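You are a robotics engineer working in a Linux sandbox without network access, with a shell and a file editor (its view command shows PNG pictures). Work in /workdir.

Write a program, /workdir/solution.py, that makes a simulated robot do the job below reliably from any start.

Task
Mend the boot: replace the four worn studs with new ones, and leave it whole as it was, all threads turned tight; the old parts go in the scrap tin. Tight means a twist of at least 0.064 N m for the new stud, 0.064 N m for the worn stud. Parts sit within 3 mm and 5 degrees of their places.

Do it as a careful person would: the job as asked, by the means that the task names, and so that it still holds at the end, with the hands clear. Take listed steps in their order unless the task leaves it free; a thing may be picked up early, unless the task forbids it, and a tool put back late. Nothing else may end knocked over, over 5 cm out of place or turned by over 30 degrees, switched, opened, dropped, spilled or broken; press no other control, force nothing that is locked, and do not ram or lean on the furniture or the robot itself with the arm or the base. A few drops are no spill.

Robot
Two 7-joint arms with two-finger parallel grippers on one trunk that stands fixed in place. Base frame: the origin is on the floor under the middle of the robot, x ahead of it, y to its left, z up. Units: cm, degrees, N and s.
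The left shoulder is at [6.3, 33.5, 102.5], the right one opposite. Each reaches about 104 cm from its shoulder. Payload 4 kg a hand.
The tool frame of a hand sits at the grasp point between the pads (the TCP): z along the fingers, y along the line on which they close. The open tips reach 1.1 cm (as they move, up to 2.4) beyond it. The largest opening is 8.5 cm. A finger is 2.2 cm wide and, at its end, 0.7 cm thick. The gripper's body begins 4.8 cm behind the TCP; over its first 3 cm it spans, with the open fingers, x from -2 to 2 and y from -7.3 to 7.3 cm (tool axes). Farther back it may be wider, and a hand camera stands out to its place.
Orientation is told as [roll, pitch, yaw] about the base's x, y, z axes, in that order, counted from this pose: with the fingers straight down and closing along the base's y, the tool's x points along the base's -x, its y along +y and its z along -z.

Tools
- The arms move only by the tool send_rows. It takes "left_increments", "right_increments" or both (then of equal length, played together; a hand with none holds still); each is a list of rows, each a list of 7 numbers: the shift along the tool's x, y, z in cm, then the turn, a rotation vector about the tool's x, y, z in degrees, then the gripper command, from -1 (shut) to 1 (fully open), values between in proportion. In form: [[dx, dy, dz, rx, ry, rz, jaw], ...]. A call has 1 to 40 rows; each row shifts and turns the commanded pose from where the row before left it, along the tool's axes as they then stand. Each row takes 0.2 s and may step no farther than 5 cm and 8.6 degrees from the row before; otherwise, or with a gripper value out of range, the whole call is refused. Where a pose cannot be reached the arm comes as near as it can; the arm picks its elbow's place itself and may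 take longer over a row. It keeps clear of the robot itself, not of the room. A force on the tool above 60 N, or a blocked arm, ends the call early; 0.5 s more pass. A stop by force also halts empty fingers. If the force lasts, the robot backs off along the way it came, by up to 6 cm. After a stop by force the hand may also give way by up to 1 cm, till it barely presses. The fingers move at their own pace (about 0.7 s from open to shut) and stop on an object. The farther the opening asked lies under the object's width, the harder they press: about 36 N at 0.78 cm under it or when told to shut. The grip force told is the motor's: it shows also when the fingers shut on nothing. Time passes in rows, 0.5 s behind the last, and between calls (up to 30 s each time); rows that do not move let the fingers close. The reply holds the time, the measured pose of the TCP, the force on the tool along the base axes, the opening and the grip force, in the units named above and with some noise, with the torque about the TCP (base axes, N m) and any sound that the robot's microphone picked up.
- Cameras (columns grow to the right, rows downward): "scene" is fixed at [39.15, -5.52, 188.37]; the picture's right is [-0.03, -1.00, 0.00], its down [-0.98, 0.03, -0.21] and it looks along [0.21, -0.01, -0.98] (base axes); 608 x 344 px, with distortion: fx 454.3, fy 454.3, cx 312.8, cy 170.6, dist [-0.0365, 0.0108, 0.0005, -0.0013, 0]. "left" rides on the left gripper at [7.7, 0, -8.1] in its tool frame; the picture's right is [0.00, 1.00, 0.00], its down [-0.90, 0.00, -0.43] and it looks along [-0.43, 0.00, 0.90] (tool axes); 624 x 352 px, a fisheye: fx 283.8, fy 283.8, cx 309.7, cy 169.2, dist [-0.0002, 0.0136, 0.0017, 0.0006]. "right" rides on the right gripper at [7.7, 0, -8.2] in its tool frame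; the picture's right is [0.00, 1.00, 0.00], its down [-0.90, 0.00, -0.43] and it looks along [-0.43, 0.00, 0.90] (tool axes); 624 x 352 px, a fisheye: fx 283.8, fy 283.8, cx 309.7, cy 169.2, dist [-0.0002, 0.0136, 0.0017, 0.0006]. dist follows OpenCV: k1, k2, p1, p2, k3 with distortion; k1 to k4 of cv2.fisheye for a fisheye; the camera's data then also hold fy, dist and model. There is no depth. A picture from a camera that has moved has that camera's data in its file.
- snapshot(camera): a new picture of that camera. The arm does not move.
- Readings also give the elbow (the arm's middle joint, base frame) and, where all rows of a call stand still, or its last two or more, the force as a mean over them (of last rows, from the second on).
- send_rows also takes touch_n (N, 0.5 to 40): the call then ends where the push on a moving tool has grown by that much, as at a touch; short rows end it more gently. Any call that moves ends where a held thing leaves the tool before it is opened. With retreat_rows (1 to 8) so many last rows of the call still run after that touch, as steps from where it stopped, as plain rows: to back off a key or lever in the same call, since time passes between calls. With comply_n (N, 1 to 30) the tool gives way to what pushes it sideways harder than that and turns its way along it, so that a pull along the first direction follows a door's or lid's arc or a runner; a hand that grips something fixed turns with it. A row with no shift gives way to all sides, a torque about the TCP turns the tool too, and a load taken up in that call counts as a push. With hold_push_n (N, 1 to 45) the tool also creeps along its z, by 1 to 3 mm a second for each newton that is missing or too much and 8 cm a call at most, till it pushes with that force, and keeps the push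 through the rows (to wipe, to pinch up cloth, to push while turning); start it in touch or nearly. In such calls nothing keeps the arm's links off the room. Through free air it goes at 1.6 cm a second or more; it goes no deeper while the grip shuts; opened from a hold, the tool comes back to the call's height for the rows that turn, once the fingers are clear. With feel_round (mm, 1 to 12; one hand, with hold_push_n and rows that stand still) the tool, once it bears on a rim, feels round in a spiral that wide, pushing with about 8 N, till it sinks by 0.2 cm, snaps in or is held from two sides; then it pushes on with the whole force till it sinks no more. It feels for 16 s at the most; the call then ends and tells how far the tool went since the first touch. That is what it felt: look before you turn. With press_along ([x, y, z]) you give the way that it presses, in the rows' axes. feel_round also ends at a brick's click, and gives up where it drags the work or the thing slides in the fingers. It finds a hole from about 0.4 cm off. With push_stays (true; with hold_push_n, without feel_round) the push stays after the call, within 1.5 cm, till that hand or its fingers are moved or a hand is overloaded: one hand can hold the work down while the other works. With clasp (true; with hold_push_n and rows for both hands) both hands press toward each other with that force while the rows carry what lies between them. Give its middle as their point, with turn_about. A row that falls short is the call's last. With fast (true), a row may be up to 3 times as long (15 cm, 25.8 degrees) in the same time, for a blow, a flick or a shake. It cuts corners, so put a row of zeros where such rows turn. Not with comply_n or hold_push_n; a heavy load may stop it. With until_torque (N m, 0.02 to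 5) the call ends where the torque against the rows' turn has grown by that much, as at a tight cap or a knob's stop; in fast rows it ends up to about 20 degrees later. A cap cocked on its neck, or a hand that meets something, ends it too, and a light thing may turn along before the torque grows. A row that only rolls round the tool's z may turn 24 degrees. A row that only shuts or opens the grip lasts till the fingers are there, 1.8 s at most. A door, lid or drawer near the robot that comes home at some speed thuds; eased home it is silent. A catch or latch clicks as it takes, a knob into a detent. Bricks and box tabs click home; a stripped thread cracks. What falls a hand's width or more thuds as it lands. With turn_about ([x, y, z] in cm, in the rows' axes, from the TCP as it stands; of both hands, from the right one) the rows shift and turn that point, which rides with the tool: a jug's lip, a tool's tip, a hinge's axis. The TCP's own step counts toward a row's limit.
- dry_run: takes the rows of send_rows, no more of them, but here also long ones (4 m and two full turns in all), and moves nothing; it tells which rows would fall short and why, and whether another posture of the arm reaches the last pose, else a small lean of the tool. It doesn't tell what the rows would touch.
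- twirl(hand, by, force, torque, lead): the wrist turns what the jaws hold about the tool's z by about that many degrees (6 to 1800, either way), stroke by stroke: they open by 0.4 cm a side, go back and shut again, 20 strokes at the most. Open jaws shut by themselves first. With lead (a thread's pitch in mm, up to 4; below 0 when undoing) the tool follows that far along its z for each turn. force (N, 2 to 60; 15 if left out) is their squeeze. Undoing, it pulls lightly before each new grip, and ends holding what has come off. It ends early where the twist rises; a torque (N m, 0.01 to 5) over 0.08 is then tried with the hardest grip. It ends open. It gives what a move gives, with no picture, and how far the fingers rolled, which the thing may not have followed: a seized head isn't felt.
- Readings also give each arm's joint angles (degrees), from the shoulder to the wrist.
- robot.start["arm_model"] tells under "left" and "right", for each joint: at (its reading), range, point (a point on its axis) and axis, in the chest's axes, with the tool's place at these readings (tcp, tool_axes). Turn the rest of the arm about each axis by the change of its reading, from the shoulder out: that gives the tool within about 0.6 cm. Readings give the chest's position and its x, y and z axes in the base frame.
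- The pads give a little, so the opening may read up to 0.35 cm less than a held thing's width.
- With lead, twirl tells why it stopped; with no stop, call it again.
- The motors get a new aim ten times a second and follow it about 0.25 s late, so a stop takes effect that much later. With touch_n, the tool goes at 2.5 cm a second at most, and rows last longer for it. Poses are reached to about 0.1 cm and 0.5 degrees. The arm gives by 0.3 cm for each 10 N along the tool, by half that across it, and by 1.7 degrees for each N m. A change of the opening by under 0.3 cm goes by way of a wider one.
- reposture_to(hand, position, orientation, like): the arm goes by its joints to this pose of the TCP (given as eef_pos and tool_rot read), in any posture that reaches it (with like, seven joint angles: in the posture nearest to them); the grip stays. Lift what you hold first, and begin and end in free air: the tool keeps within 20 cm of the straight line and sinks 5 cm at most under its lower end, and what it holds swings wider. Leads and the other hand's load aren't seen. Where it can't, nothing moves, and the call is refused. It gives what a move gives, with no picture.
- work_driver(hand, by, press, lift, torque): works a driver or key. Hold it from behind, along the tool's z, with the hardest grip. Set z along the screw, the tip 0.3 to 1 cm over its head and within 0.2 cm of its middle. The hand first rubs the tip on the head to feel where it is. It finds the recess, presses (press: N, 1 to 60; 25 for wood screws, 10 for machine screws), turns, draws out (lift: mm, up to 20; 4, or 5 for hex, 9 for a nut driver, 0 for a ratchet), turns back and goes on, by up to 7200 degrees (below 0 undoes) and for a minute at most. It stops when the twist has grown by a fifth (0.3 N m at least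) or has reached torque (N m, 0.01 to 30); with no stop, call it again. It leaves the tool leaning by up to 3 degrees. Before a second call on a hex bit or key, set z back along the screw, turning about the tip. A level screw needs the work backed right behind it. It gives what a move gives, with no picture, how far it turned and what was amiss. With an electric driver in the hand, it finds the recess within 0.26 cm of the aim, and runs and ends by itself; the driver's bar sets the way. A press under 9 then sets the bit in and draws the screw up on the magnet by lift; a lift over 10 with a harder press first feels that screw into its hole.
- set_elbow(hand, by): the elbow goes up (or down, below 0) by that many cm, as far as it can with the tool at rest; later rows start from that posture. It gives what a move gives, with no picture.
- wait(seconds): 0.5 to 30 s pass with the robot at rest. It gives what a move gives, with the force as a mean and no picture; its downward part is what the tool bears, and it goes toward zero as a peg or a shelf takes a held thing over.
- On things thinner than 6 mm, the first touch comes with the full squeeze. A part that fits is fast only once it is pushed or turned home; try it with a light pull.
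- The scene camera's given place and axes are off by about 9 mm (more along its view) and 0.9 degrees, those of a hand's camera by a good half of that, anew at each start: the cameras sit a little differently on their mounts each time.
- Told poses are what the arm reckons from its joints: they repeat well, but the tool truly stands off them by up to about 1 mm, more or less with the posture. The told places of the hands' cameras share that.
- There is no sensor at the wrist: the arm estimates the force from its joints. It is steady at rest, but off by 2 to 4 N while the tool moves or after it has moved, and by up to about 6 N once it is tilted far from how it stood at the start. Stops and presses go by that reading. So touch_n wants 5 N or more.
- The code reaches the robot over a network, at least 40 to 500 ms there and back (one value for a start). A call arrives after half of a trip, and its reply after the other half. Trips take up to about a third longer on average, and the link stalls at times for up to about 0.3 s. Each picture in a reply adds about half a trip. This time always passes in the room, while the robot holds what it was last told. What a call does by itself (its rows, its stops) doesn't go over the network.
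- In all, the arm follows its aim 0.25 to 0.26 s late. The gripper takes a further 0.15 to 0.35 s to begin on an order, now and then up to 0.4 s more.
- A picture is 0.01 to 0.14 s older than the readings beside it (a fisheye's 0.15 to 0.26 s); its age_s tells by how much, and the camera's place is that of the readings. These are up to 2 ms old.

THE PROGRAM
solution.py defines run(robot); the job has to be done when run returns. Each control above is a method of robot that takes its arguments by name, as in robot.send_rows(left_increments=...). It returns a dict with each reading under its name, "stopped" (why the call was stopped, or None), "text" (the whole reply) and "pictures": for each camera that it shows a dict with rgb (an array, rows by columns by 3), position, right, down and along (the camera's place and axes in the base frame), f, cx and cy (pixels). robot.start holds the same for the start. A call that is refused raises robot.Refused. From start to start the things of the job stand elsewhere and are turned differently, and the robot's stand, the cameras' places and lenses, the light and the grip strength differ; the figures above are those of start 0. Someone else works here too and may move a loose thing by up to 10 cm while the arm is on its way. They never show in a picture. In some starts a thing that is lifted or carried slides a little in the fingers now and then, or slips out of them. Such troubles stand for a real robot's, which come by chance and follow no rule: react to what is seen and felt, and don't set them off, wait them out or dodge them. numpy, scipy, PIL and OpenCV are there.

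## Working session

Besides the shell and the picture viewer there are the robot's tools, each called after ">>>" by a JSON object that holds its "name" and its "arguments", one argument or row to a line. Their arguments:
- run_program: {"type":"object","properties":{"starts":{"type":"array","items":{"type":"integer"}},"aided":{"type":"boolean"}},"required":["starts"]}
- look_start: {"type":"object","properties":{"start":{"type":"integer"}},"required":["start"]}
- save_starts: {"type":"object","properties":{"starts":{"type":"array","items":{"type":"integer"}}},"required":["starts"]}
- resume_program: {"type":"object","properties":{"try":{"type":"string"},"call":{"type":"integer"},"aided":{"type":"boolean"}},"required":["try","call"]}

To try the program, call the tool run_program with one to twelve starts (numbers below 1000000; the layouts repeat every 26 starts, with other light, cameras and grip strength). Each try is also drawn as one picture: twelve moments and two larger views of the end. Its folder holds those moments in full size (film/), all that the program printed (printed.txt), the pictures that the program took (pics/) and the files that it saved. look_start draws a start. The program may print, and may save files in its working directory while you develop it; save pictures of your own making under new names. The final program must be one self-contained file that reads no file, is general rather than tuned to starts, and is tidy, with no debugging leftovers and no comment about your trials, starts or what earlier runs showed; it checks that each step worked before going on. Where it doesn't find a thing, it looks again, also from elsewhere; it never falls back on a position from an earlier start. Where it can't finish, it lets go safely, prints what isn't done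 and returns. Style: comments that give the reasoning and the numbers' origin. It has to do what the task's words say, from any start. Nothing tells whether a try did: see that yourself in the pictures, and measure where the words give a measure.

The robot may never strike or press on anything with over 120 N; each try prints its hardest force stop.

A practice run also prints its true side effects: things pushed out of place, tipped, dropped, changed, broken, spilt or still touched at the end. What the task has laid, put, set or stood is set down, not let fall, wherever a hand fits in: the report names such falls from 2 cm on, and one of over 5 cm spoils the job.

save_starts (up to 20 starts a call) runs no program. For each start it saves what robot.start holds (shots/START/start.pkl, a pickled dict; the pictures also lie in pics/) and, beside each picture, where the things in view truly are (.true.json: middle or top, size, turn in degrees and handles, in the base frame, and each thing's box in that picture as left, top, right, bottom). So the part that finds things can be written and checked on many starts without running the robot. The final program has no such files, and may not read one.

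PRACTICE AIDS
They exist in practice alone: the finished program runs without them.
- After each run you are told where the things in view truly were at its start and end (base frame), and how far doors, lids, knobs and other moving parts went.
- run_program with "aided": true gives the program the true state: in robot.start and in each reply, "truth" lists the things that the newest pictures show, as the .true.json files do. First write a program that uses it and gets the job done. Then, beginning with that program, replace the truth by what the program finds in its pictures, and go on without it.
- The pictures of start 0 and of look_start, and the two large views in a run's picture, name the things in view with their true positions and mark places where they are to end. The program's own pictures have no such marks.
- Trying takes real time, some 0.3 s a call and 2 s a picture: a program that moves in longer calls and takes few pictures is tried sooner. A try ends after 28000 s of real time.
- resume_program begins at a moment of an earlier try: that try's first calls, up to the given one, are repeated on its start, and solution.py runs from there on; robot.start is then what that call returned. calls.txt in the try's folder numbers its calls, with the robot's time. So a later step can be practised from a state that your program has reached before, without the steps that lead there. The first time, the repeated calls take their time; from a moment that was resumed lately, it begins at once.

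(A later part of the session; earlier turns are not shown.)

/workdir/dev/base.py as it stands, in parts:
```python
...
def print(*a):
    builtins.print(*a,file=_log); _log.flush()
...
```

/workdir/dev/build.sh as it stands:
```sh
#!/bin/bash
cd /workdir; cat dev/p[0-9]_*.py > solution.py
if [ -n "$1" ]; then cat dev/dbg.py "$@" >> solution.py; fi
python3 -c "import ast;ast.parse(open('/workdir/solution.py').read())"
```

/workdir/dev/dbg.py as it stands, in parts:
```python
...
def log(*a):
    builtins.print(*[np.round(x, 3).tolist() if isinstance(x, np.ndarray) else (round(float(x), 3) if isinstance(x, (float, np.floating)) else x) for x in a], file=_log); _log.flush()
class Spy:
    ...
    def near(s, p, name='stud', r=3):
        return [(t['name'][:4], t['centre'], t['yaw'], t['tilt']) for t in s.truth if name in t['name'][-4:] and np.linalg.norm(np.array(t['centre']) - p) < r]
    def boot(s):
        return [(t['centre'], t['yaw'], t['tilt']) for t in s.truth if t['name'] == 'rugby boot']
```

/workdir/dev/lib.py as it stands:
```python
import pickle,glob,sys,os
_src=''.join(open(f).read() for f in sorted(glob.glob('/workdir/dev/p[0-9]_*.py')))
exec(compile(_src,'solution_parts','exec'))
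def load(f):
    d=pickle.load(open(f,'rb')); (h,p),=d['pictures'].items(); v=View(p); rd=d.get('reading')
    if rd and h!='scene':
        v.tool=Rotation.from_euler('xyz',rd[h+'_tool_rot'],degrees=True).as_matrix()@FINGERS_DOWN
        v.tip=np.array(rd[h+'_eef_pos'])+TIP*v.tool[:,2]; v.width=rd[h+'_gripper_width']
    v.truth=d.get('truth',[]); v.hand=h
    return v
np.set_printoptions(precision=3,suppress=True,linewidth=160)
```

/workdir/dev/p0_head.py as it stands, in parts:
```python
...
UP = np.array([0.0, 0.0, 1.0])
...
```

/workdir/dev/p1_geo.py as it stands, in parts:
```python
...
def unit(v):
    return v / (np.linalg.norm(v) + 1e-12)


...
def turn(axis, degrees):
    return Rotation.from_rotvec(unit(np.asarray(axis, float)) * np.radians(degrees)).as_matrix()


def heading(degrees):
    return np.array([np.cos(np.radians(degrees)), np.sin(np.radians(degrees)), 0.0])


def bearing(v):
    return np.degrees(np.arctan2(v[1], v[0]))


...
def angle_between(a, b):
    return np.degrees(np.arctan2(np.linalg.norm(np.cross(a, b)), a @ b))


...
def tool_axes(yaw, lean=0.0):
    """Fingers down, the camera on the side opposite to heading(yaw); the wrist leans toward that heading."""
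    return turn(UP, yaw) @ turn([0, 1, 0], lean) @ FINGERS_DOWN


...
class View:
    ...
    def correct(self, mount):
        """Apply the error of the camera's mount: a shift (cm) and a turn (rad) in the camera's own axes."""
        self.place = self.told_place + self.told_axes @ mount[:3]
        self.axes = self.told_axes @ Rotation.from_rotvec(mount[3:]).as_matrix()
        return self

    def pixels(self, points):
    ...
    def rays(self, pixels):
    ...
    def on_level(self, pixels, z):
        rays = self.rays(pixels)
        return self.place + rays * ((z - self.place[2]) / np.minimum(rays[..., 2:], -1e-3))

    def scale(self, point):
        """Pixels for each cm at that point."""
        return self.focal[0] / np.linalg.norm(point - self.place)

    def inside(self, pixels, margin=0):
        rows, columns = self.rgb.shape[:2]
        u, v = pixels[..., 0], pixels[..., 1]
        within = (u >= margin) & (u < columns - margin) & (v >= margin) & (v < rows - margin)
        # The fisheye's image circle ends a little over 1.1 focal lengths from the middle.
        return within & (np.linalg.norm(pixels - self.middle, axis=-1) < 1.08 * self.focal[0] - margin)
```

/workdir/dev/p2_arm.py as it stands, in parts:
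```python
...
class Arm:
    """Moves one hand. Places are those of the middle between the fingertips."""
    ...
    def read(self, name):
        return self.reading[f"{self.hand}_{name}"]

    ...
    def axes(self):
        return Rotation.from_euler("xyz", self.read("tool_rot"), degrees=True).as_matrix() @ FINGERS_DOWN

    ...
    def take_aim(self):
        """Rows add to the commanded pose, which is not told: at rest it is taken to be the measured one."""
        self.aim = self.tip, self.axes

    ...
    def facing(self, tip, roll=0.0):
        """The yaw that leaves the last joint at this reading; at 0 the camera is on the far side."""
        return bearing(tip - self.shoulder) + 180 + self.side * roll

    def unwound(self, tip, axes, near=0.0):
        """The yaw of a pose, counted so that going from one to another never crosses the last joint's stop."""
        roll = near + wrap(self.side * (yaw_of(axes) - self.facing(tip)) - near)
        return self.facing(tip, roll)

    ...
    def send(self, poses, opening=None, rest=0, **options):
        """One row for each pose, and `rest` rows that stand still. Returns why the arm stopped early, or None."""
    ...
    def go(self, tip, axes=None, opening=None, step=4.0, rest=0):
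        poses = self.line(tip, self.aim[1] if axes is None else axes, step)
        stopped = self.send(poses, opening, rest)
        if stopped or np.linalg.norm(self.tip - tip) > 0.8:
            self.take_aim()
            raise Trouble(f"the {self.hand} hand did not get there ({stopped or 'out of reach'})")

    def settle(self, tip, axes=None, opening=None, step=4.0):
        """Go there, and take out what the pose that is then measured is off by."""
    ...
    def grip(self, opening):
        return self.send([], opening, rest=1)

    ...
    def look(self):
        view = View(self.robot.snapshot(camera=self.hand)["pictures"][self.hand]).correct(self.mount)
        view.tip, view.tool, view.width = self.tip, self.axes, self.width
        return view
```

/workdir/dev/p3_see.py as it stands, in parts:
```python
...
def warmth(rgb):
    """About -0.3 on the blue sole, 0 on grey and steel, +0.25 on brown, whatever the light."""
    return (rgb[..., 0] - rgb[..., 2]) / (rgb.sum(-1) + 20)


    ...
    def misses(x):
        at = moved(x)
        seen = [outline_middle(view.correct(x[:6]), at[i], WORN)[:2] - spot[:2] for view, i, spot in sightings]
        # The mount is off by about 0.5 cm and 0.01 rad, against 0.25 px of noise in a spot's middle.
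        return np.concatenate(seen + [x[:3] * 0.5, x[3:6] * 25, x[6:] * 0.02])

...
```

View /workdir/view/a.png

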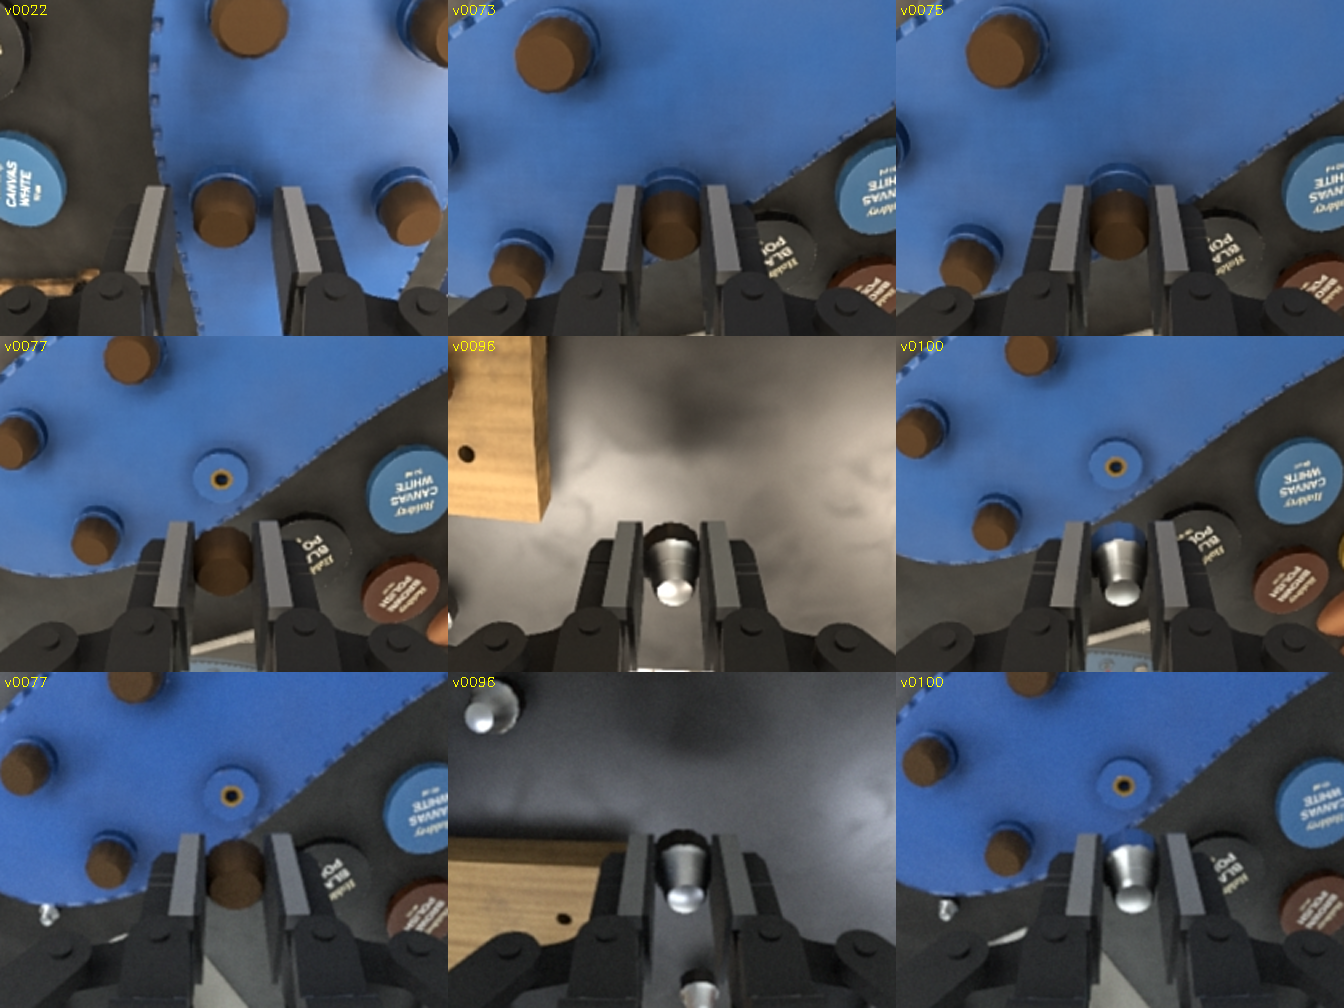

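```bash
cd /workdir; cat > dev/e8.py <<'E'
def hole_at(view,s):
    w=warmth(view.rgb); n,lab,st,ce=cv2.connectedComponentsWithStats(ndimage.binary_fill_holes(w>-0.1).astype(np.uint8) if 0 else (w>-0.1).astype(np.uint8))
    e=view.pixels(s); j=np.argmin(np.linalg.norm(ce-e,axis=1)+1e3*(st[:,4]<60))
    m=ndimage.binary_fill_holes(lab==j); return view.on_level(np.array(ndimage.center_of_mass(m))[::-1],s[2])
def spin(a,tip,y0,y1,lean,rise,rate):
    n=int(np.ceil(abs(y1-y0)/(rate if lean==0 else 8.4)))
    return [(tip+rise*t*UP,tool_axes(y0+t*(y1-y0),lean)) for t in np.linspace(0,1,n+1)[1:]]
def run(robot):
    robot.start={**pickle.load(open('/workdir/runs/010_start0/start.pkl','rb')),**robot.start}
    robot=Spy(robot); a=Arm(robot,'right'); a.opening=1.2; a.mount=np.array([-0.01, -0.023, -0.21, 0.003, 0.001, -0.009])
    s=np.array([64.906, 1.922, 90.726]); f=a.facing(s); R=tool_axes(f+100)
    def tell(m):
        v=a.look(); log('  ==',m,a.tip,robot.near(s,r=4.5),robot.boot()); return v
    a.settle(s+2.8*UP,R); s=hole_at(tell('over'),s); log('hole',s)
    for off in [(.3,0),(0,.3),(.2,0),(0,.2),(-.1,0),(0,0)]:
        p=s+off[0]*R[:,0]+off[1]*R[:,1]
        a.settle(p+1.0*UP,R); a.send([(p+z*UP,R) for z in (.85,.7,.6,.5,.45)],rest=2); tell(off)
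        if off==(0,0): break
        a.go(p+2.8*UP,R,step=1,rest=2); s=hole_at(tell('up'),s); log('hole',s)
    tip=s+.5*UP
    for k in range(12):
        why=a.send(spin(a,tip,f+100,f-100,0,-.044,20),rest=2,until_torque=.08); tip=tip-.044*UP; tell((k,why))
        a.grip(2.6); a.take_aim(); y=a.unwound(a.tip,a.axes)
        a.send(spin(a,tip,y,f+100,0,0,23),rest=1); a.grip(1.2)
        if k>8 and why: break
E
dev/build.sh dev/e8.py
```

```text
(no output)
```

>>> {"name": "resume_program", "arguments": {
  "try": "runs/010_start0",
  "call": 99,
  "aided": true
}}

```text
start 0: the program ran to its end; ended at 372 s after 99 calls; force stops 0; side effects: stud0 is still touched; picture: runs/011_start0/film.png
truly, at the start (base frame, cm): new stud middle [56.2, -29.8, 76.3], turned 22.0 degrees; new stud middle [72.4, -4.1, 76.3], turned 47.0 degrees; new stud middle [68.7, -19.5, 76.3], turned -29.0 degrees; new stud middle [49.2, -19.3, 76.3], turned -147.0 degrees; new stud middle [60.0, 15.0, 91.4], turned -90.0 degrees; new stud middle [64.0, 15.0, 91.4], turned -90.0 degrees; worn stud middle [59.2, 1.9, 91.0], turned -90.0 degrees; worn stud middle [64.8, 1.9, 91.0], turned -90.0 degrees; worn stud middle [59.3, -3.7, 91.0], turned -90.0 degrees; worn stud middle [64.3, -3.7, 91.0], turned -90.0 degrees; scrap tin top [60.7, 28.2, 75.4], turned -96.0 degrees; rugby boot middle [61.9, 4.2, 85.9], turned -90.0 degrees; stud block middle [60.5, -20.0, 75.9], turned -90.0 degrees
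truly, at the end (base frame, cm): new stud middle [65.0, 1.8, 91.6], turned 44.0 degrees; new stud middle [68.7, -19.5, 76.3], turned -29.0 degrees; new stud middle [49.2, -19.3, 76.3], turned -147.0 degrees; new stud middle [59.8, 14.7, 91.4], turned -88.0 degrees; new stud middle [63.8, 14.9, 91.4], turned -88.0 degrees; worn stud middle [59.4, 1.6, 91.0], turned -88.0 degrees; worn stud middle [60.5, -21.9, 77.6], turned 129.0 degrees; worn stud middle [59.7, -4.0, 91.0], turned -88.0 degrees; worn stud middle [64.7, -3.8, 91.0], turned -88.0 degrees; scrap tin top [60.7, 28.2, 75.4], turned -96.0 degrees; rugby boot middle [62.1, 4.0, 85.9], turned -88.0 degrees; iron boot jack middle [62.0, 6.0, 82.0], turned -90.0 degrees; black polish lid middle [81.0, 1.0, 76.4], turned -80.0 degrees; black polish tin middle [81.0, 1.0, 75.8], turned -80.0 degrees; canvas white lid middle [80.0, 11.0, 76.4], turned -105.0 degrees; canvas white tin middle [80.0, 11.0, 75.8], turned -105.0 degrees
```

```bash
cd /workdir; grep -B1 "==\|hole" runs/011_start0/log.txt | grep -v "^--" | sed "s/ send_ r//; s/{'until_torque': 0.08}//; s/\[(.new ., //; s/, 0)\]/)/g" | cut -c1-210
```

```text
#3 201.3 3  [64.89, 1.88, 95.98] [0.0, -0.1, -49.2] F [-1.2, 0.9, -1.7] Tz -0.32 w 1.72 16.6 [27, 64, -25, 16, 23, 100, 96] 
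  == over [64.893, 1.877, 93.58] [65.0, 1.8, 94.1], 150.0, 3)] [([61.9, 4.2, 85.9], -88.0)
hole [64.898, 2.028, 90.726]
#8 208.1 7  [64.79, 2.14, 93.81] [0.4, 0.2, -49.3] F [-1.8, -2.0, 2.4] Tz 0.05 w 1.68 16.3 [26, 63, -25, 23, 22, 94, 94] 
  == (0.3, 0) [64.797, 2.157, 91.41] [64.9, 2.0, 91.9], 150.0) [([62.1, 4.0, 85.9], -90.0)
#10 210.2 5  [64.73, 2.19, 95.97] [0.8, 0.0, -49.3] F [-1.3, 1.5, -0.5] Tz -0.1 w 1.68 16.8 [26, 62, -25, 20, 22, 97, 95] 
  == up [64.755, 2.212, 93.57] [64.8, 2.1, 94.1], 150.0, 1)] [([62.1, 4.0, 85.9], -90.0)
hole [65.075, 1.73, 90.726]
#15 216.9 7  [65.37, 1.92, 93.82] [-0.1, 0.2, -49.2] F [-1.3, 0.1, 1.8] Tz 0.12 w 1.68 16.7 [26, 65, -25, 18, 22, 97, 96] 
  == (0, 0.3) [65.361, 1.924, 91.42] [65.5, 1.8, 91.9], 150.0) [([62.1, 4.0, 85.9], -90.0)
#17 219.1 5  [65.34, 1.93, 95.92] [1.0, -0.1, -49.2] F [-0.3, 0.3, -1.8] Tz -0.06 w 1.68 16.9 [27, 63, -24, 18, 22, 98, 96] 
  == up [65.374, 1.954, 93.52] [65.5, 1.8, 94.0], 150.0, 1)] [([62.1, 4.0, 85.9], -90.0)
hole [65.078, 1.714, 90.726]
#22 225.8 7  [64.93, 1.87, 93.78] [0.2, -0.1, -49.2] F [-2.9, 0.2, 1.6] Tz -0.11 w 1.68 16.6 [26, 63, -24, 23, 22, 94, 94] 
  == (0.2, 0) [64.939, 1.872, 91.38] [65.0, 1.7, 91.9], 151.0) [([62.2, 4.0, 85.9], -90.0)
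#24 228.0 5  [64.9, 1.75, 95.91] [0.7, 0.0, -49.6] F [-0.5, 0.2, -1.3] Tz -0.11 w 1.68 16.4 [26, 62, -24, 20, 22, 97, 95] 
  == up [64.922, 1.769, 93.51] [65.0, 1.7, 94.0], 151.0, 5)] [([62.1, 3.9, 85.9], -90.0)
hole [65.111, 1.656, 90.726]
#29 234.8 7  [65.24, 1.81, 93.82] [0.1, -0.1, -49.6] F [-0.8, 1.1, 3.2] Tz -0.15 w 1.68 16.7 [26, 64, -24, 21, 22, 96, 95] 
  == (0, 0.2) [65.246, 1.81, 91.42] [65.3, 1.7, 91.9], 151.0, 5)] [([62.1, 3.9, 85.9], -90.0)
#31 237.0 5  [65.21, 1.8, 95.9] [1.0, 0.0, -49.5] F [-1.6, 0.8, 0.2] Tz -0.22 w 1.68 16.7 [26, 63, -24, 19, 21, 97, 95] 
  == up [65.242, 1.827, 93.5] [65.3, 1.7, 94.0], 151.0, 5)] [([62.1, 3.9, 85.9], -90.0)
hole [65.082, 1.607, 90.726]
#36 243.7 7  [65.09, 1.56, 93.86] [0.1, 0.0, -49.0] F [-1.8, 0.8, 3.7] Tz -0.05 w 1.68 16.6 [26, 63, -24, 23, 21, 95, 95] 
  == (-0.1, 0) [65.093, 1.563, 91.46] [65.2, 1.5, 91.9], 152.0, 5)] [([62.1, 3.9, 85.9], -90.0)
#38 245.9 5  [65.07, 1.54, 95.88] [0.8, 0.0, -49.1] F [-0.6, 0.7, -0.4] Tz 0.13 w 1.68 17.0 [26, 62, -24, 21, 21, 97, 96] 
  == up [65.095, 1.562, 93.48] [65.2, 1.4, 94.0], 151.0, 5)] [([62.1, 3.9, 85.9], -90.0)
hole [65.119, 1.672, 90.726]
#43 252.6 7  [65.2, 1.7, 93.82] [-0.2, 0.3, -49.6] F [0.0, 0.3, 1.5] Tz -0.03 w 1.68 16.8 [26, 64, -24, 20, 21, 96, 95] 
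  == (0, 0) [65.185, 1.704, 91.42] [65.3, 1.6, 91.9], 151.0, 4)] [([62.1, 3.9, 85.9], -90.0)
#45 258.3 13  [65.14, 1.68, 93.78] [0.1, -0.2, 110.3] F [1.1, 0.3, 2.2] Tz -0.02 w 1.68 16.9 [34, 62, 26, 23, -23, 96, -94] 
  == (0, None) [65.133, 1.686, 91.38] [65.0, 1.9, 91.9], -48.0) [([62.1, 4.1, 85.9], -89.0)
#50 268.1 13  [65.06, 1.71, 93.64] [0.2, -0.1, -109.1] F [-0.8, 0.2, -2.2] Tz 0.1 w 1.77 20.8 [30, 62, 2, 23, -2, 94, 41] ['stopped in row 5 (right hand): the torque grew by the amount asked; the commanded pose
  == (1, 'stopped in row 5 (right hand): the torque grew by the amount asked; the commanded pose is now the measured one') [65.067, 1.703, 91.24] [65.1, 1.9, 91.9], -108.0, 1)] [([62.2, 4.2, 85.9], -89.0)
#55 277.8 13  [65.12, 1.66, 93.49] [0.1, 0.2, 110.9] F [-1.8, 0.2, -0.9] Tz -0.23 w 1.72 17.1 [35, 62, 26, 24, -23, 95, -93] 
  == (2, None) [65.119, 1.651, 91.09] [65.1, 1.5, 91.8], 51.0) [([62.2, 3.8, 85.9], -88.0)
#60 287.1 13  [65.07, 1.66, 93.5] [-0.1, 0.3, -74.9] F [-0.5, -0.4, -0.5] Tz -0.04 w 1.72 17.0 [28, 62, -10, 23, 8, 94, 72] ['stopped in row 3 (right hand): the torque grew by the amount asked; the commanded po
  == (3, 'stopped in row 3 (right hand): the torque grew by the amount asked; the commanded pose is now the measured one') [65.063, 1.671, 91.1] [65.1, 1.6, 91.8], 27.0) [([62.1, 3.8, 85.9], -88.0)
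#65 296.3 13  [65.12, 1.76, 93.36] [-0.1, 0.0, 111.1] F [-0.6, -0.1, 0.0] Tz 0.03 w 1.72 17.4 [36, 62, 31, 24, -27, 95, -92] 
  == (4, None) [65.124, 1.762, 90.96] [65.1, 1.9, 91.8], -173.0) [([62.2, 4.2, 85.9], -89.0)
#70 308.9 13  [65.13, 1.7, 93.37] [0.0, 0.1, 110.5] F [-1.8, 1.0, 0.1] Tz -0.12 w 1.72 20.6 [35, 62, 27, 24, -24, 95, -93] 
  == (5, None) [65.131, 1.696, 90.97] [65.1, 1.6, 91.7], -13.0) [([62.2, 3.8, 85.9], -88.0)
#75 318.3 13  [65.11, 1.65, 93.36] [0.1, 0.3, -77.8] F [-2.1, 0.3, 0.4] Tz 0.03 w 1.72 20.8 [27, 62, -12, 24, 10, 93, 69] ['stopped in row 3 (right hand): the torque grew by the amount asked; the commanded pose
  == (6, 'stopped in row 3 (right hand): the torque grew by the amount asked; the commanded pose is now the measured one') [65.111, 1.663, 90.96] [65.1, 1.5, 91.7], -41.0) [([62.2, 3.8, 85.9], -89.0)
#80 328.4 13  [65.08, 1.68, 93.25] [-0.1, 0.0, 110.4] F [-1.1, -0.7, 0.6] Tz -0.06 w 1.72 20.4 [33, 61, 16, 25, -14, 93, -96] 
  == (7, None) [65.084, 1.681, 90.85] [65.0, 1.9, 91.7], 120.0) [([62.1, 4.1, 85.9], -89.0)
#85 342.2 13  [65.1, 1.67, 93.31] [0.1, 0.1, 110.6] F [-2.5, 0.9, -1.0] Tz 0.01 w 1.72 20.4 [36, 62, 31, 24, -27, 95, -92] 
  == (8, None) [65.098, 1.665, 90.91] [65.1, 1.5, 91.7], -80.0, 1)] [([62.2, 3.7, 86.0], -88.0, 1)]
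#90 357.3 13  [65.22, 1.65, 93.21] [-0.3, -0.1, 110.9] F [0.8, 1.8, -0.3] Tz -0.08 w 1.72 16.8 [35, 62, 27, 26, -24, 94, -93] 
  == (9, None) [65.23, 1.658, 90.81] [65.1, 1.8, 91.6], 81.0) [([62.2, 4.1, 85.9], -88.0)
#95 367.3 13  [65.13, 1.61, 93.2] [-0.2, 0.0, -86.4] F [0.4, 0.7, 0.9] Tz -0.1 w 1.77 17.6 [30, 62, 0, 23, 0, 94, 63] ['stopped in row 3 (right hand): the torque grew by the amount asked; the commanded pose is 
  == (10, 'stopped in row 3 (right hand): the torque grew by the amount asked; the commanded pose is now the measured one') [65.122, 1.609, 90.8] [65.1, 1.8, 91.6], 44.0) [([62.2, 4.1, 85.9], -88.0)
```

```bash
cd /workdir
cat > dev/p4_stud.py <<'E'
# ---------------------------------------------------------------- seeing a loose stud

# A new stud as (radius, height over the foot of its stem): stem, fluted collar, cone, blunt end.
NEW = [(0.0, 0.0), (0.25, 0.0), (0.25, 0.6), (0.88, 0.6), (0.88, 1.5), (0.8, 1.5), (0.53, 2.55), (0.0, 2.62)]
COLLAR = 1.05       # the middle of the collar, where the pads take it


class Patch:
    """The pixels round a stud, and how well a stud in a given pose accounts for them.

    Bright steel shows whatever it mirrors, so only its shape is taken as known: each face gets
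    a brightness that changes smoothly round the axis, fitted together with a smooth background.
    """

    def __init__(self, view, place, reach=1.9, keep=None):
        self.view = view
        half = int(reach * view.scale(place)) + 3
        corner = np.round(view.pixels(place)).astype(int) - half
        self.size = 2 * half + 1
        fine = (np.arange(2 * self.size) - 0.5) / 2
        self.rays = view.rays(np.stack(np.meshgrid(fine, fine), -1) + corner).reshape(-1, 3)
        grid = np.stack(np.meshgrid(np.arange(self.size), np.arange(self.size)), -1)
        self.used = view.inside(grid + corner) & (np.linalg.norm(grid - half, axis=-1) <= half)
        if keep:
            self.used &= keep(grid + corner)
        u, v = (grid + corner)[self.used].T
        self.seen = np.sqrt(view.rgb[v, u].min(-1))
        x, y = ((grid[self.used] - half) / half).T
        self.ground = np.column_stack([x * 0 + 1, x, y, x * x, x * y, y * y])
        self.plain = self.left_over(self.ground)

    def left_over(self, basis):
        normal = basis.T @ basis + 0.3 * np.eye(basis.shape[1]) * (np.arange(basis.shape[1]) >= 6)
        self.weights = np.linalg.solve(normal + 1e-6 * np.eye(len(normal)), basis.T @ self.seen)
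        return self.seen - basis @ self.weights

    def faces(self, middle, axis, profile):
        """Cast the rays: the face that each one meets (-1 for none), and where, in the stud's own axes."""
        toward = self.view.place - middle
        across = unit(np.cross(axis, toward) + 1e-6)
        frame = np.column_stack([np.cross(across, axis), across, axis])
        o, d = toward @ frame + COLLAR * UP, self.rays @ frame
        nearest, face = np.full(len(d), 1e3), np.full(len(d), -1)
        dd, od = d[:, 0] ** 2 + d[:, 1] ** 2, o[0] * d[:, 0]
        for i, ((r0, z0), (r1, z1)) in enumerate(zip(profile, profile[1:])):
            if abs(z1 - z0) < 0.1:
                t = ((z0 + z1) / 2 - o[2]) / (d[:, 2] + 1e-9)
                hit = o[0] ** 2 + 2 * od * t + dd * t * t < max(r0, r1) ** 2
            else:
                slope = (r1 - r0) / (z1 - z0)
                r = r0 + slope * (o[2] - z0)
                a, b, c = dd - (slope * d[:, 2]) ** 2, od - r * slope * d[:, 2], o[0] ** 2 - r * r
                root = b * b - a * c
                t = (-b - np.sqrt(np.abs(root))) / (a + 1e-12)
                hit = (root > 0) & (np.abs(o[2] + t * d[:, 2] - (z0 + z1) / 2) < (z1 - z0) / 2)
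            hit &= t < nearest
            nearest[hit], face[hit] = t[hit], i
        return face, o + d * np.where(face >= 0, nearest, 0)[:, None]

    def misfit(self, middle, axis, profile=NEW):
        face, at = self.faces(middle, axis, profile)
        side = at[:, 1] / (np.hypot(at[:, 0], at[:, 1]) + 1e-9)
        front = at[:, 0] / (np.hypot(at[:, 0], at[:, 1]) + 1e-9)
        round_axis = [1, side, front, side * front, side * side, side ** 3, side * side * front]
        shades = [(face == 5) * s for s in round_axis] + [(face == 3) * s for s in round_axis[:5]]
        shades += [(face == 6) * s for s in (1, at[:, 0], at[:, 1])] + [face == 4, face == 2, (face == 0) | (face == 1)]
        fine = np.stack(shades, -1).astype(np.float32).reshape(2 * self.size, 2 * self.size, -1)
        layers = cv2.GaussianBlur(cv2.resize(fine, (self.size, self.size), interpolation=cv2.INTER_AREA), (5, 5), 0.7)
        self.basis = np.hstack([self.ground, layers[self.used]])
        return self.left_over(self.basis)


E
cat > dev/t_prof.py <<'E'
exec(open('/workdir/dev/lib.py').read())
import time
MOUNT={1:None}
def show(P,res):
    a=np.zeros((P.size,P.size));b=a.copy();c=a.copy(); a[P.used]=P.seen; b[P.used]=P.seen-res; c[P.used]=8+2*res
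    return cv2.resize(np.hstack([a*a,b*b,c*16]).clip(0,255).astype(np.uint8),(450,150),interpolation=cv2.INTER_CUBIC)
def start(v,t):
    u=v.pixels(np.array(t['centre'])); g=v.rgb.min(-1); k=cv2.GaussianBlur(g,(0,0),5); x,y=np.round(u).astype(int); w=k[y-25:y+26,x-25:x+26]; j=np.unravel_index(w.argmax(),w.shape)
    return v.on_level(np.array([x-25+j[1],y-25+j[0]],float),77.3 if t['tilt']<20 else 76.2)
items=[]
for s,f in [(1,'s0_81'),(1,'s2_81'),(6,'s0_81'),(6,'s2_81'),(7,'s1_81'),(12,'s1_81'),(14,'s1_81'),(19,'s0_81'),(19,'s2_81')]:
    v=load(f'runs/008_start{s}/{f}.pkl'); S=[t for t in v.truth if t['name']=='new stud' and t['centre'][2]<80]
    S.sort(key=lambda t:(t['tilt']<20,np.linalg.norm(np.array(t['centre'])-v.tip))); t=S[0]; p=start(v,t); p[2]=76.05 if t['tilt']<20 else 75.93
    items.append([Patch(v,p+[0,0,.3],2.1),p,t['tilt'],0.])
def pose(it,x): 
    return it[1]+[x[0],x[1],0], (UP if it[2]<20 else turn(heading(x[2]*50+90),105)@UP)
def fit(it,prof,x0,ss=.1):
    r=minimize(lambda x:(it[0].misfit(*pose(it,x),prof)**2).sum(),x0,method='Nelder-Mead',options=dict(initial_simplex=np.vstack([x0,x0+ss*np.eye(3)]),xatol=.005,fatol=.5)); return r
X=[]
for it in items:
    t0=time.time(); r=min([fit(it,NEW,np.array([0,0,h/50]),.3) for h in ([0] if it[2]<20 else range(0,360,45))],key=lambda r:r.fun); X.append(r.x); print(r.x,r.fun/(it[0].plain**2).sum(),r.nfev,time.time()-t0)
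def prof(q): return [(0,0),(.25,0),(.25,.6),(q[0],.6),(q[0],q[1]),(q[2],q[1]),(q[3],q[4]),(0,q[4]+.05)]
q=np.array([.88,1.5,.8,.53,2.55])
for k in range(3):
    r=minimize(lambda q:sum((it[0].misfit(*pose(it,x),prof(q))**2).sum()/(it[0].plain**2).sum() for it,x in zip(items,X)),q,method='Nelder-Mead',options=dict(initial_simplex=np.vstack([q,q+.06*np.eye(5)]),xatol=.005,fatol=.001)); q=r.x; print(q,r.fun)
    X=[fit(it,prof(q),x,.04).x for it,x in zip(items,X)]
ims=[show(it[0],it[0].misfit(*pose(it,x),prof(q))) for it,x in zip(items,X)]
cv2.imwrite('view/a.png',np.vstack([np.hstack(ims[i:i+3]) for i in (0,3,6)]))
E
time python3 dev/t_prof.py
```

```text
[-0.323  0.213  0.204] 0.26512563553477553 92 0.47504711151123047
[ 0.036  0.053 -0.083] 0.20115334004859417 96 0.3670787811279297
[-0.041  0.232 -0.151] 0.5850218646205277 62 0.25217556953430176
[-0.026  0.266 -0.098] 0.5398090901239282 73 0.30307579040527344
[-0.189  0.156  0.107] 0.5618402879344564 87 0.3522958755493164
[-0.341  0.133  0.093] 0.19460553160369407 89 0.3551054000854492
[-0.359  0.132  0.361] 0.22375493038052297 75 0.29509997367858887
[-0.39   0.227  0.229] 0.2509721446424997 95 0.33986473083496094
[0.397 0.246 2.746] 0.11374499152267922 139 2.3755412101745605
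[0.881 1.452 0.847 0.505 2.611] 2.827415211885634
[0.881 1.452 0.847 0.505 2.611] 2.7358415224679704
[0.881 1.452 0.847 0.505 2.611] 2.731398127329532
real	0m28.220s
user	0m27.376s
sys	0m0.284s
```

View /workdir/view/a.png

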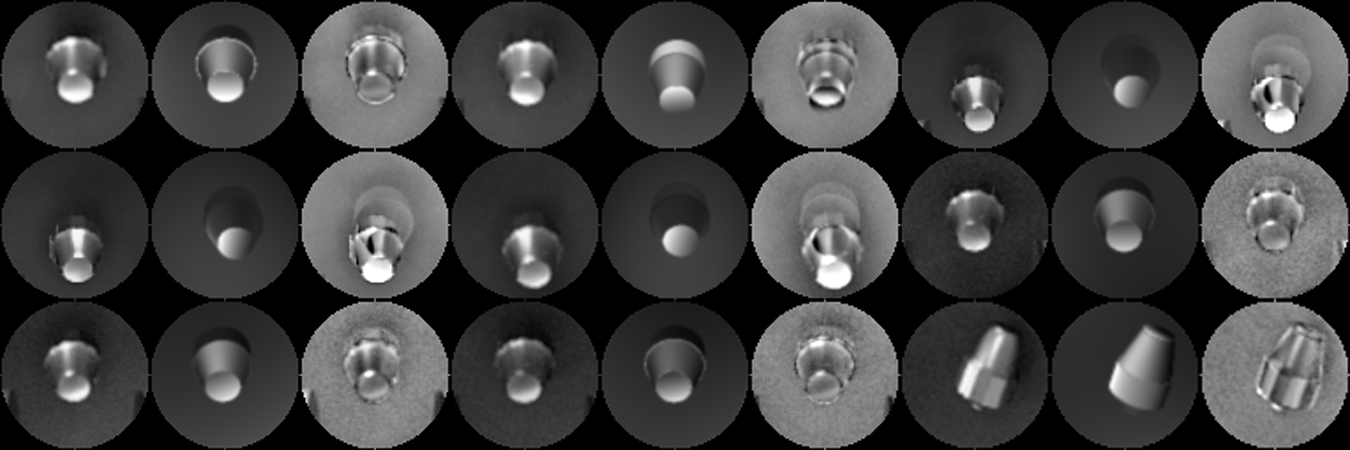

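```bash
cd /workdir; cat > dev/p4_stud.py <<'E'
# ---------------------------------------------------------------- seeing a new stud

# A new stud as (radius, height over the foot of its stem): stem, fluted collar, cone, blunt end.
NEW = [(0.0, 0.0), (0.25, 0.0), (0.25, 0.6), (0.88, 0.6), (0.88, 1.47), (0.82, 1.47), (0.51, 2.6), (0.0, 2.6)]
COLLAR = 1.05       # the middle of the collar, where the pads take it: a stud's place is that of this point
# The tilts at which it can rest: on its stem, on stem and collar, on its side, on its blunt end.
UPRIGHT, SLANTED, LYING, HEADSTAND = 0.0, 43.0, 105.0, 180.0


def rest_height(tilt):
    """How high the collar's middle is over a surface that the stud touches at this tilt."""
    return max((COLLAR - z) * np.cos(np.radians(tilt)) + r * abs(np.sin(np.radians(tilt))) for r, z in NEW)


def pointing(toward, tilt):
    return turn(heading(toward + 90), tilt) @ UP


class Patch:
    """The pixels round a stud, and how well a stud in a given pose accounts for them.

    Bright steel shows whatever it mirrors, so only its shape is taken as known: each face gets
    a brightness that changes freely round the axis, fitted together with a smooth background.
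    """

    def __init__(self, view, place, reach=2.1, keep=None):
        self.view = view
        half = int(reach * view.scale(place)) + 2
        corner = np.round(view.pixels(place)).astype(int) - half
        self.size = 2 * half + 1
        fine = (np.arange(2 * self.size) - 0.5) / 2
        self.rays = view.rays(np.stack(np.meshgrid(fine, fine), -1) + corner).reshape(-1, 3).astype(np.float32)
        grid = np.stack(np.meshgrid(np.arange(self.size), np.arange(self.size)), -1)
        self.used = view.inside(grid + corner) & (np.linalg.norm(grid - half, axis=-1) <= half)
        if keep:
            self.used &= keep(grid + corner)
        u, v = (grid + corner)[self.used].T
        # The weakest colour channel: steel is bright in it, the blue sole and the wood are not.
        self.seen = np.sqrt(view.rgb[v, u].min(-1))
        x, y = ((grid[self.used] - half) / half).T
        self.ground = np.column_stack([x * 0 + 1, x, y, x * x, x * y, y * y])
        self.plain = self.left_over(self.ground)

    def left_over(self, basis):
        normal = basis.T @ basis + np.diag([1e-6] * 6 + [0.3] * (basis.shape[1] - 6))
        return self.seen - basis @ np.linalg.solve(normal, basis.T @ self.seen)

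    def faces(self, middle, axis):
        """Cast the rays: which of them meet the stud, on which face, and where in the stud's own axes."""
        toward = self.view.place - middle
        across = unit(np.cross(axis, toward) + 1e-6)
        frame = np.column_stack([np.cross(across, axis), across, axis])
        o, d = toward @ frame + COLLAR * UP, self.rays @ frame
        near = np.flatnonzero((d @ (o - 1.3 * UP)) ** 2 > (o - 1.3 * UP) @ (o - 1.3 * UP) - 1.45 ** 2)
        d = d[near]
        nearest, face = np.full(len(d), 1e3), np.full(len(d), -1)
        dd, od = d[:, 0] ** 2 + d[:, 1] ** 2, o[0] * d[:, 0]
        for i, ((r0, z0), (r1, z1)) in enumerate(zip(NEW, NEW[1:])):
            if z1 == z0:
                t = (z0 - o[2]) / (d[:, 2] + 1e-9)
                hit = o[0] ** 2 + 2 * od * t + dd * t * t < max(r0, r1) ** 2
            else:
                slope = (r1 - r0) / (z1 - z0)
                r = r0 + slope * (o[2] - z0)
                a, b, c = dd - (slope * d[:, 2]) ** 2, od - r * slope * d[:, 2], o[0] ** 2 - r * r
                t = (-b - np.sqrt(np.abs(b * b - a * c))) / (a + 1e-12)
                hit = (b * b > a * c) & (np.abs(o[2] + t * d[:, 2] - (z0 + z1) / 2) < (z1 - z0) / 2)
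            hit &= t < nearest
            nearest[hit], face[hit] = t[hit], i
        hit = face >= 0
        return near[hit], face[hit], o + d[hit] * nearest[hit, None]

    def misfit(self, middle, axis):
        """What is left of the pixels after the best shading of a stud in this pose."""
        rays, face, at = self.faces(middle, axis)
        round_axis = np.degrees(np.arctan2(at[:, 1], at[:, 0]))

        def bands(marks):
            return [np.interp(round_axis, marks, one, period=360) for one in np.eye(len(marks))]

        cone, collar, end = (face == 4) | (face == 5), face == 3, face == 6
        shades = [cone * s for s in bands([-150, -100, -65, -40, -20, 0, 20, 40, 65, 100, 150]) + [at[:, 2] - 2]]
        shades += [collar * s for s in bands([-80, -50, -25, 0, 25, 50, 80])]
        shades += [end, end * at[:, 0], end * at[:, 1], face == 2, face < 2]
        fine = np.zeros((len(self.rays), len(shades)), np.float32)
        fine[rays] = np.stack(shades, -1)
        layers = cv2.resize(fine.reshape(2 * self.size, 2 * self.size, -1), None, fx=0.5, fy=0.5,
                            interpolation=cv2.INTER_AREA)
        return self.left_over(np.hstack([self.ground, cv2.GaussianBlur(layers, (5, 5), 0.7)[self.used]]))

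    def share_left(self, middle, axis):
        return np.sum(self.misfit(middle, axis) ** 2) / np.sum(self.plain ** 2)


def descend(misses, x, steps, rounds=8):
    """Gauss-Newton with slopes taken over whole steps, since a drawn outline moves pixel by pixel."""
    x, steps = np.array(x, float), np.diag(steps)
    now = misses(x)
    for _ in range(rounds):
        slopes = np.column_stack([(misses(x + s) - misses(x - s)) / 2 for s in steps])
        move = np.clip(np.linalg.lstsq(slopes, -now, rcond=None)[0], -4, 4) @ steps
        tried = [(misses(x + k * move), k) for k in (0.5, 1, 2)]
        best, k = min(tried, key=lambda t: t[0] @ t[0])
        if best @ best > 0.998 * (now @ now):
            break
        x, now = x + k * move, best
    return x, now @ now


class Stud:
    """A loose stud: the middle of its collar, its axis from stem to cone, and the level that it rests on."""

    def __init__(self, middle, axis, level, doubt=0.0):
        self.middle, self.axis, self.level, self.doubt = middle, axis, level, doubt
        self.tilt = angle_between(axis, UP)


def examine(view, place, level, keep=None):
    """The pose of the new stud seen near this place. Its doubt is the share of the picture left unexplained."""
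    patch = Patch(view, place, keep=keep)

    def pose(x):
        return np.array([x[0], x[1], level + rest_height(x[3])]), pointing(x[2], x[3])

    def first_guess(toward, tilt):
        # The brightest part is the cone, a little under 1 cm up the axis from the collar.
        cone = view.on_level(view.pixels(place), level + rest_height(tilt) + 0.9 * np.cos(np.radians(tilt)))
        return np.array([*(cone - 0.9 * pointing(toward, tilt))[:2], toward, tilt])

    def best_nearby(x, step):
        shifted = [x + [step * i, step * j, 0, 0] for i in (-1, 0, 1) for j in (-1, 0, 1)]
        return min(((patch.share_left(*pose(x)), x) for x in shifted), key=lambda t: t[0])

    x = best_nearby(best_nearby(first_guess(0, UPRIGHT), 0.4)[1], 0.2)[1]
    xy, left = descend(lambda xy: patch.misfit(*pose([*xy, 0, UPRIGHT])), x[:2], [0.05, 0.05])
    best, total = np.array([*xy, 0, UPRIGHT]), np.sum(patch.plain ** 2)
    others = [(toward, tilt) for tilt in (SLANTED, LYING) for toward in range(0, 360, 45)] + [(0, HEADSTAND)]
    # A tilted pose has two more ways to fit, so it has to fit clearly better.
    least = 0.75 * left
    for _, x in sorted((best_nearby(first_guess(*other), 0.4) for other in others), key=lambda t: t[0])[:3]:
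        x, cost = descend(lambda x: patch.misfit(*pose(x)), x, [0.06, 0.06, 4, 4])
        if cost < least and abs(x[3]) > 20:
            best, least, left = x, cost, cost
    return Stud(*pose(best), level, left / total)


E
cat > dev/t_ex.py <<'E'
exec(open('/workdir/dev/lib.py').read())
import time
def show(P,res):
    a=np.zeros((P.size,P.size));b=a.copy(); a[P.used]=P.seen; b[P.used]=P.seen-res
    return cv2.resize(np.hstack([a*a,b*b]).clip(0,255).astype(np.uint8),(220,110),interpolation=cv2.INTER_CUBIC)
def start(v,t):
    u=v.pixels(np.array(t['centre'])); g=v.rgb.min(-1); k=cv2.GaussianBlur(g,(0,0),4)-cv2.GaussianBlur(g,(0,0),14); x,y=np.round(u).astype(int); w=k[y-25:y+26,x-25:x+26]; j=np.unravel_index(w.argmax(),w.shape)
    return v.on_level(np.array([x-25+j[1],y-25+j[0]],float),76.5)
ims=[]
F=[f'runs/008_start{s}/{f}.pkl' for s,f in [(1,'s0_81'),(1,'s1_85'),(1,'s2_81'),(6,'s0_81'),(6,'s2_81'),(6,'s2_90'),(7,'s1_81'),(12,'s1_81'),(12,'s3_90'),(14,'s1_81'),(19,'s0_81'),(19,'s2_81')]]+[f'runs/010_start{s}/v00{k}.pkl' for s in (0,16) for k in (85,89,93)]
for f in F:
    if not os.path.exists(f): continue
    v=load(f); S=[t for t in v.truth if t['name']=='new stud' and t['centre'][2]<80]
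    if '010' in f: v.correct(np.array(eval(open(os.path.dirname(f)+'/log.txt').read().split('cal ')[1].split(']')[0]+']')))
    S.sort(key=lambda t:(t['tilt']<20,np.linalg.norm(np.array(t['centre'])-v.tip))); t=S[0]; p=start(v,t)
    t0=time.time(); st=examine(v,p,75.0); print(f[5:],st.middle-t['centre'],round(st.tilt),round(bearing(st.axis)),t['tilt'],t['yaw'],round(st.doubt,2),round(time.time()-t0,1))
    P=Patch(v,p); ims.append(show(P,P.misfit(st.middle,st.axis)))
ims+=[ims[0]*0]*(-len(ims)%6)
cv2.imwrite('view/a.png',np.vstack([np.hstack(ims[i:i+6]) for i in range(0,len(ims),6)]))
E
python3 dev/t_ex.py
```

```text
008_start1/s0_81.pkl [-0.021 -0.118 -0.25 ] 0 0 0 2.0 0.14 2.3
008_start1/s1_85.pkl [ 0.111 -0.166 -0.25 ] 0 0 0 100.0 0.15 1.5
008_start1/s2_81.pkl [ 0.05  -0.117 -0.25 ] 0 0 0 -85.0 0.13 2.7
008_start6/s0_81.pkl [ 0.258  0.392 -0.25 ] 0 0 0 48.0 0.19 2.6
008_start6/s2_81.pkl [-0.042  0.659 -0.25 ] 0 0 0 -96.0 0.16 3.2
008_start6/s2_90.pkl [ 0.319  0.534 -0.25 ] 0 0 0 -96.0 0.12 1.1
008_start7/s1_81.pkl [ 0.446  0.61  -0.25 ] 0 0 0 -143.0 0.07 3.1
008_start12/s1_81.pkl [-0.416 -0.118 -0.25 ] 0 0 0 40.0 0.15 2.5
008_start12/s3_90.pkl [-0.207 -0.195 -0.25 ] 0 0 0 69.0 0.09 1.2
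008_start14/s1_81.pkl [ 0.053  0.157 -0.25 ] 0 0 0 62.0 0.15 2.3
008_start19/s0_81.pkl [-0.008 -0.679 -0.25 ] 0 0 0 137.0 0.18 3.1
008_start19/s2_81.pkl [-0.216 -0.084  0.141] 43 -51 107 -169.0 0.11 1.9
010_start0/v0085.pkl [ 0.155 -0.05  -0.25 ] 0 0 0 22.0 0.12 1.0
010_start0/v0089.pkl [ 0.191 -0.059 -0.25 ] 0 0 0 22.0 0.4 2.7
010_start0/v0093.pkl [ 0.209 -0.061 -0.25 ] 0 0 0 22.0 0.29 3.4
010_start16/v0085.pkl [ 0.017  0.11  -0.25 ] 0 0 0 30.0 0.12 1.2
010_start16/v0089.pkl [ 0.017  0.101 -0.25 ] 0 0 0 30.0 0.29 2.1
010_start16/v0093.pkl [-0.002  0.103 -0.25 ] 0 0 0 30.0 0.17 3.1
```

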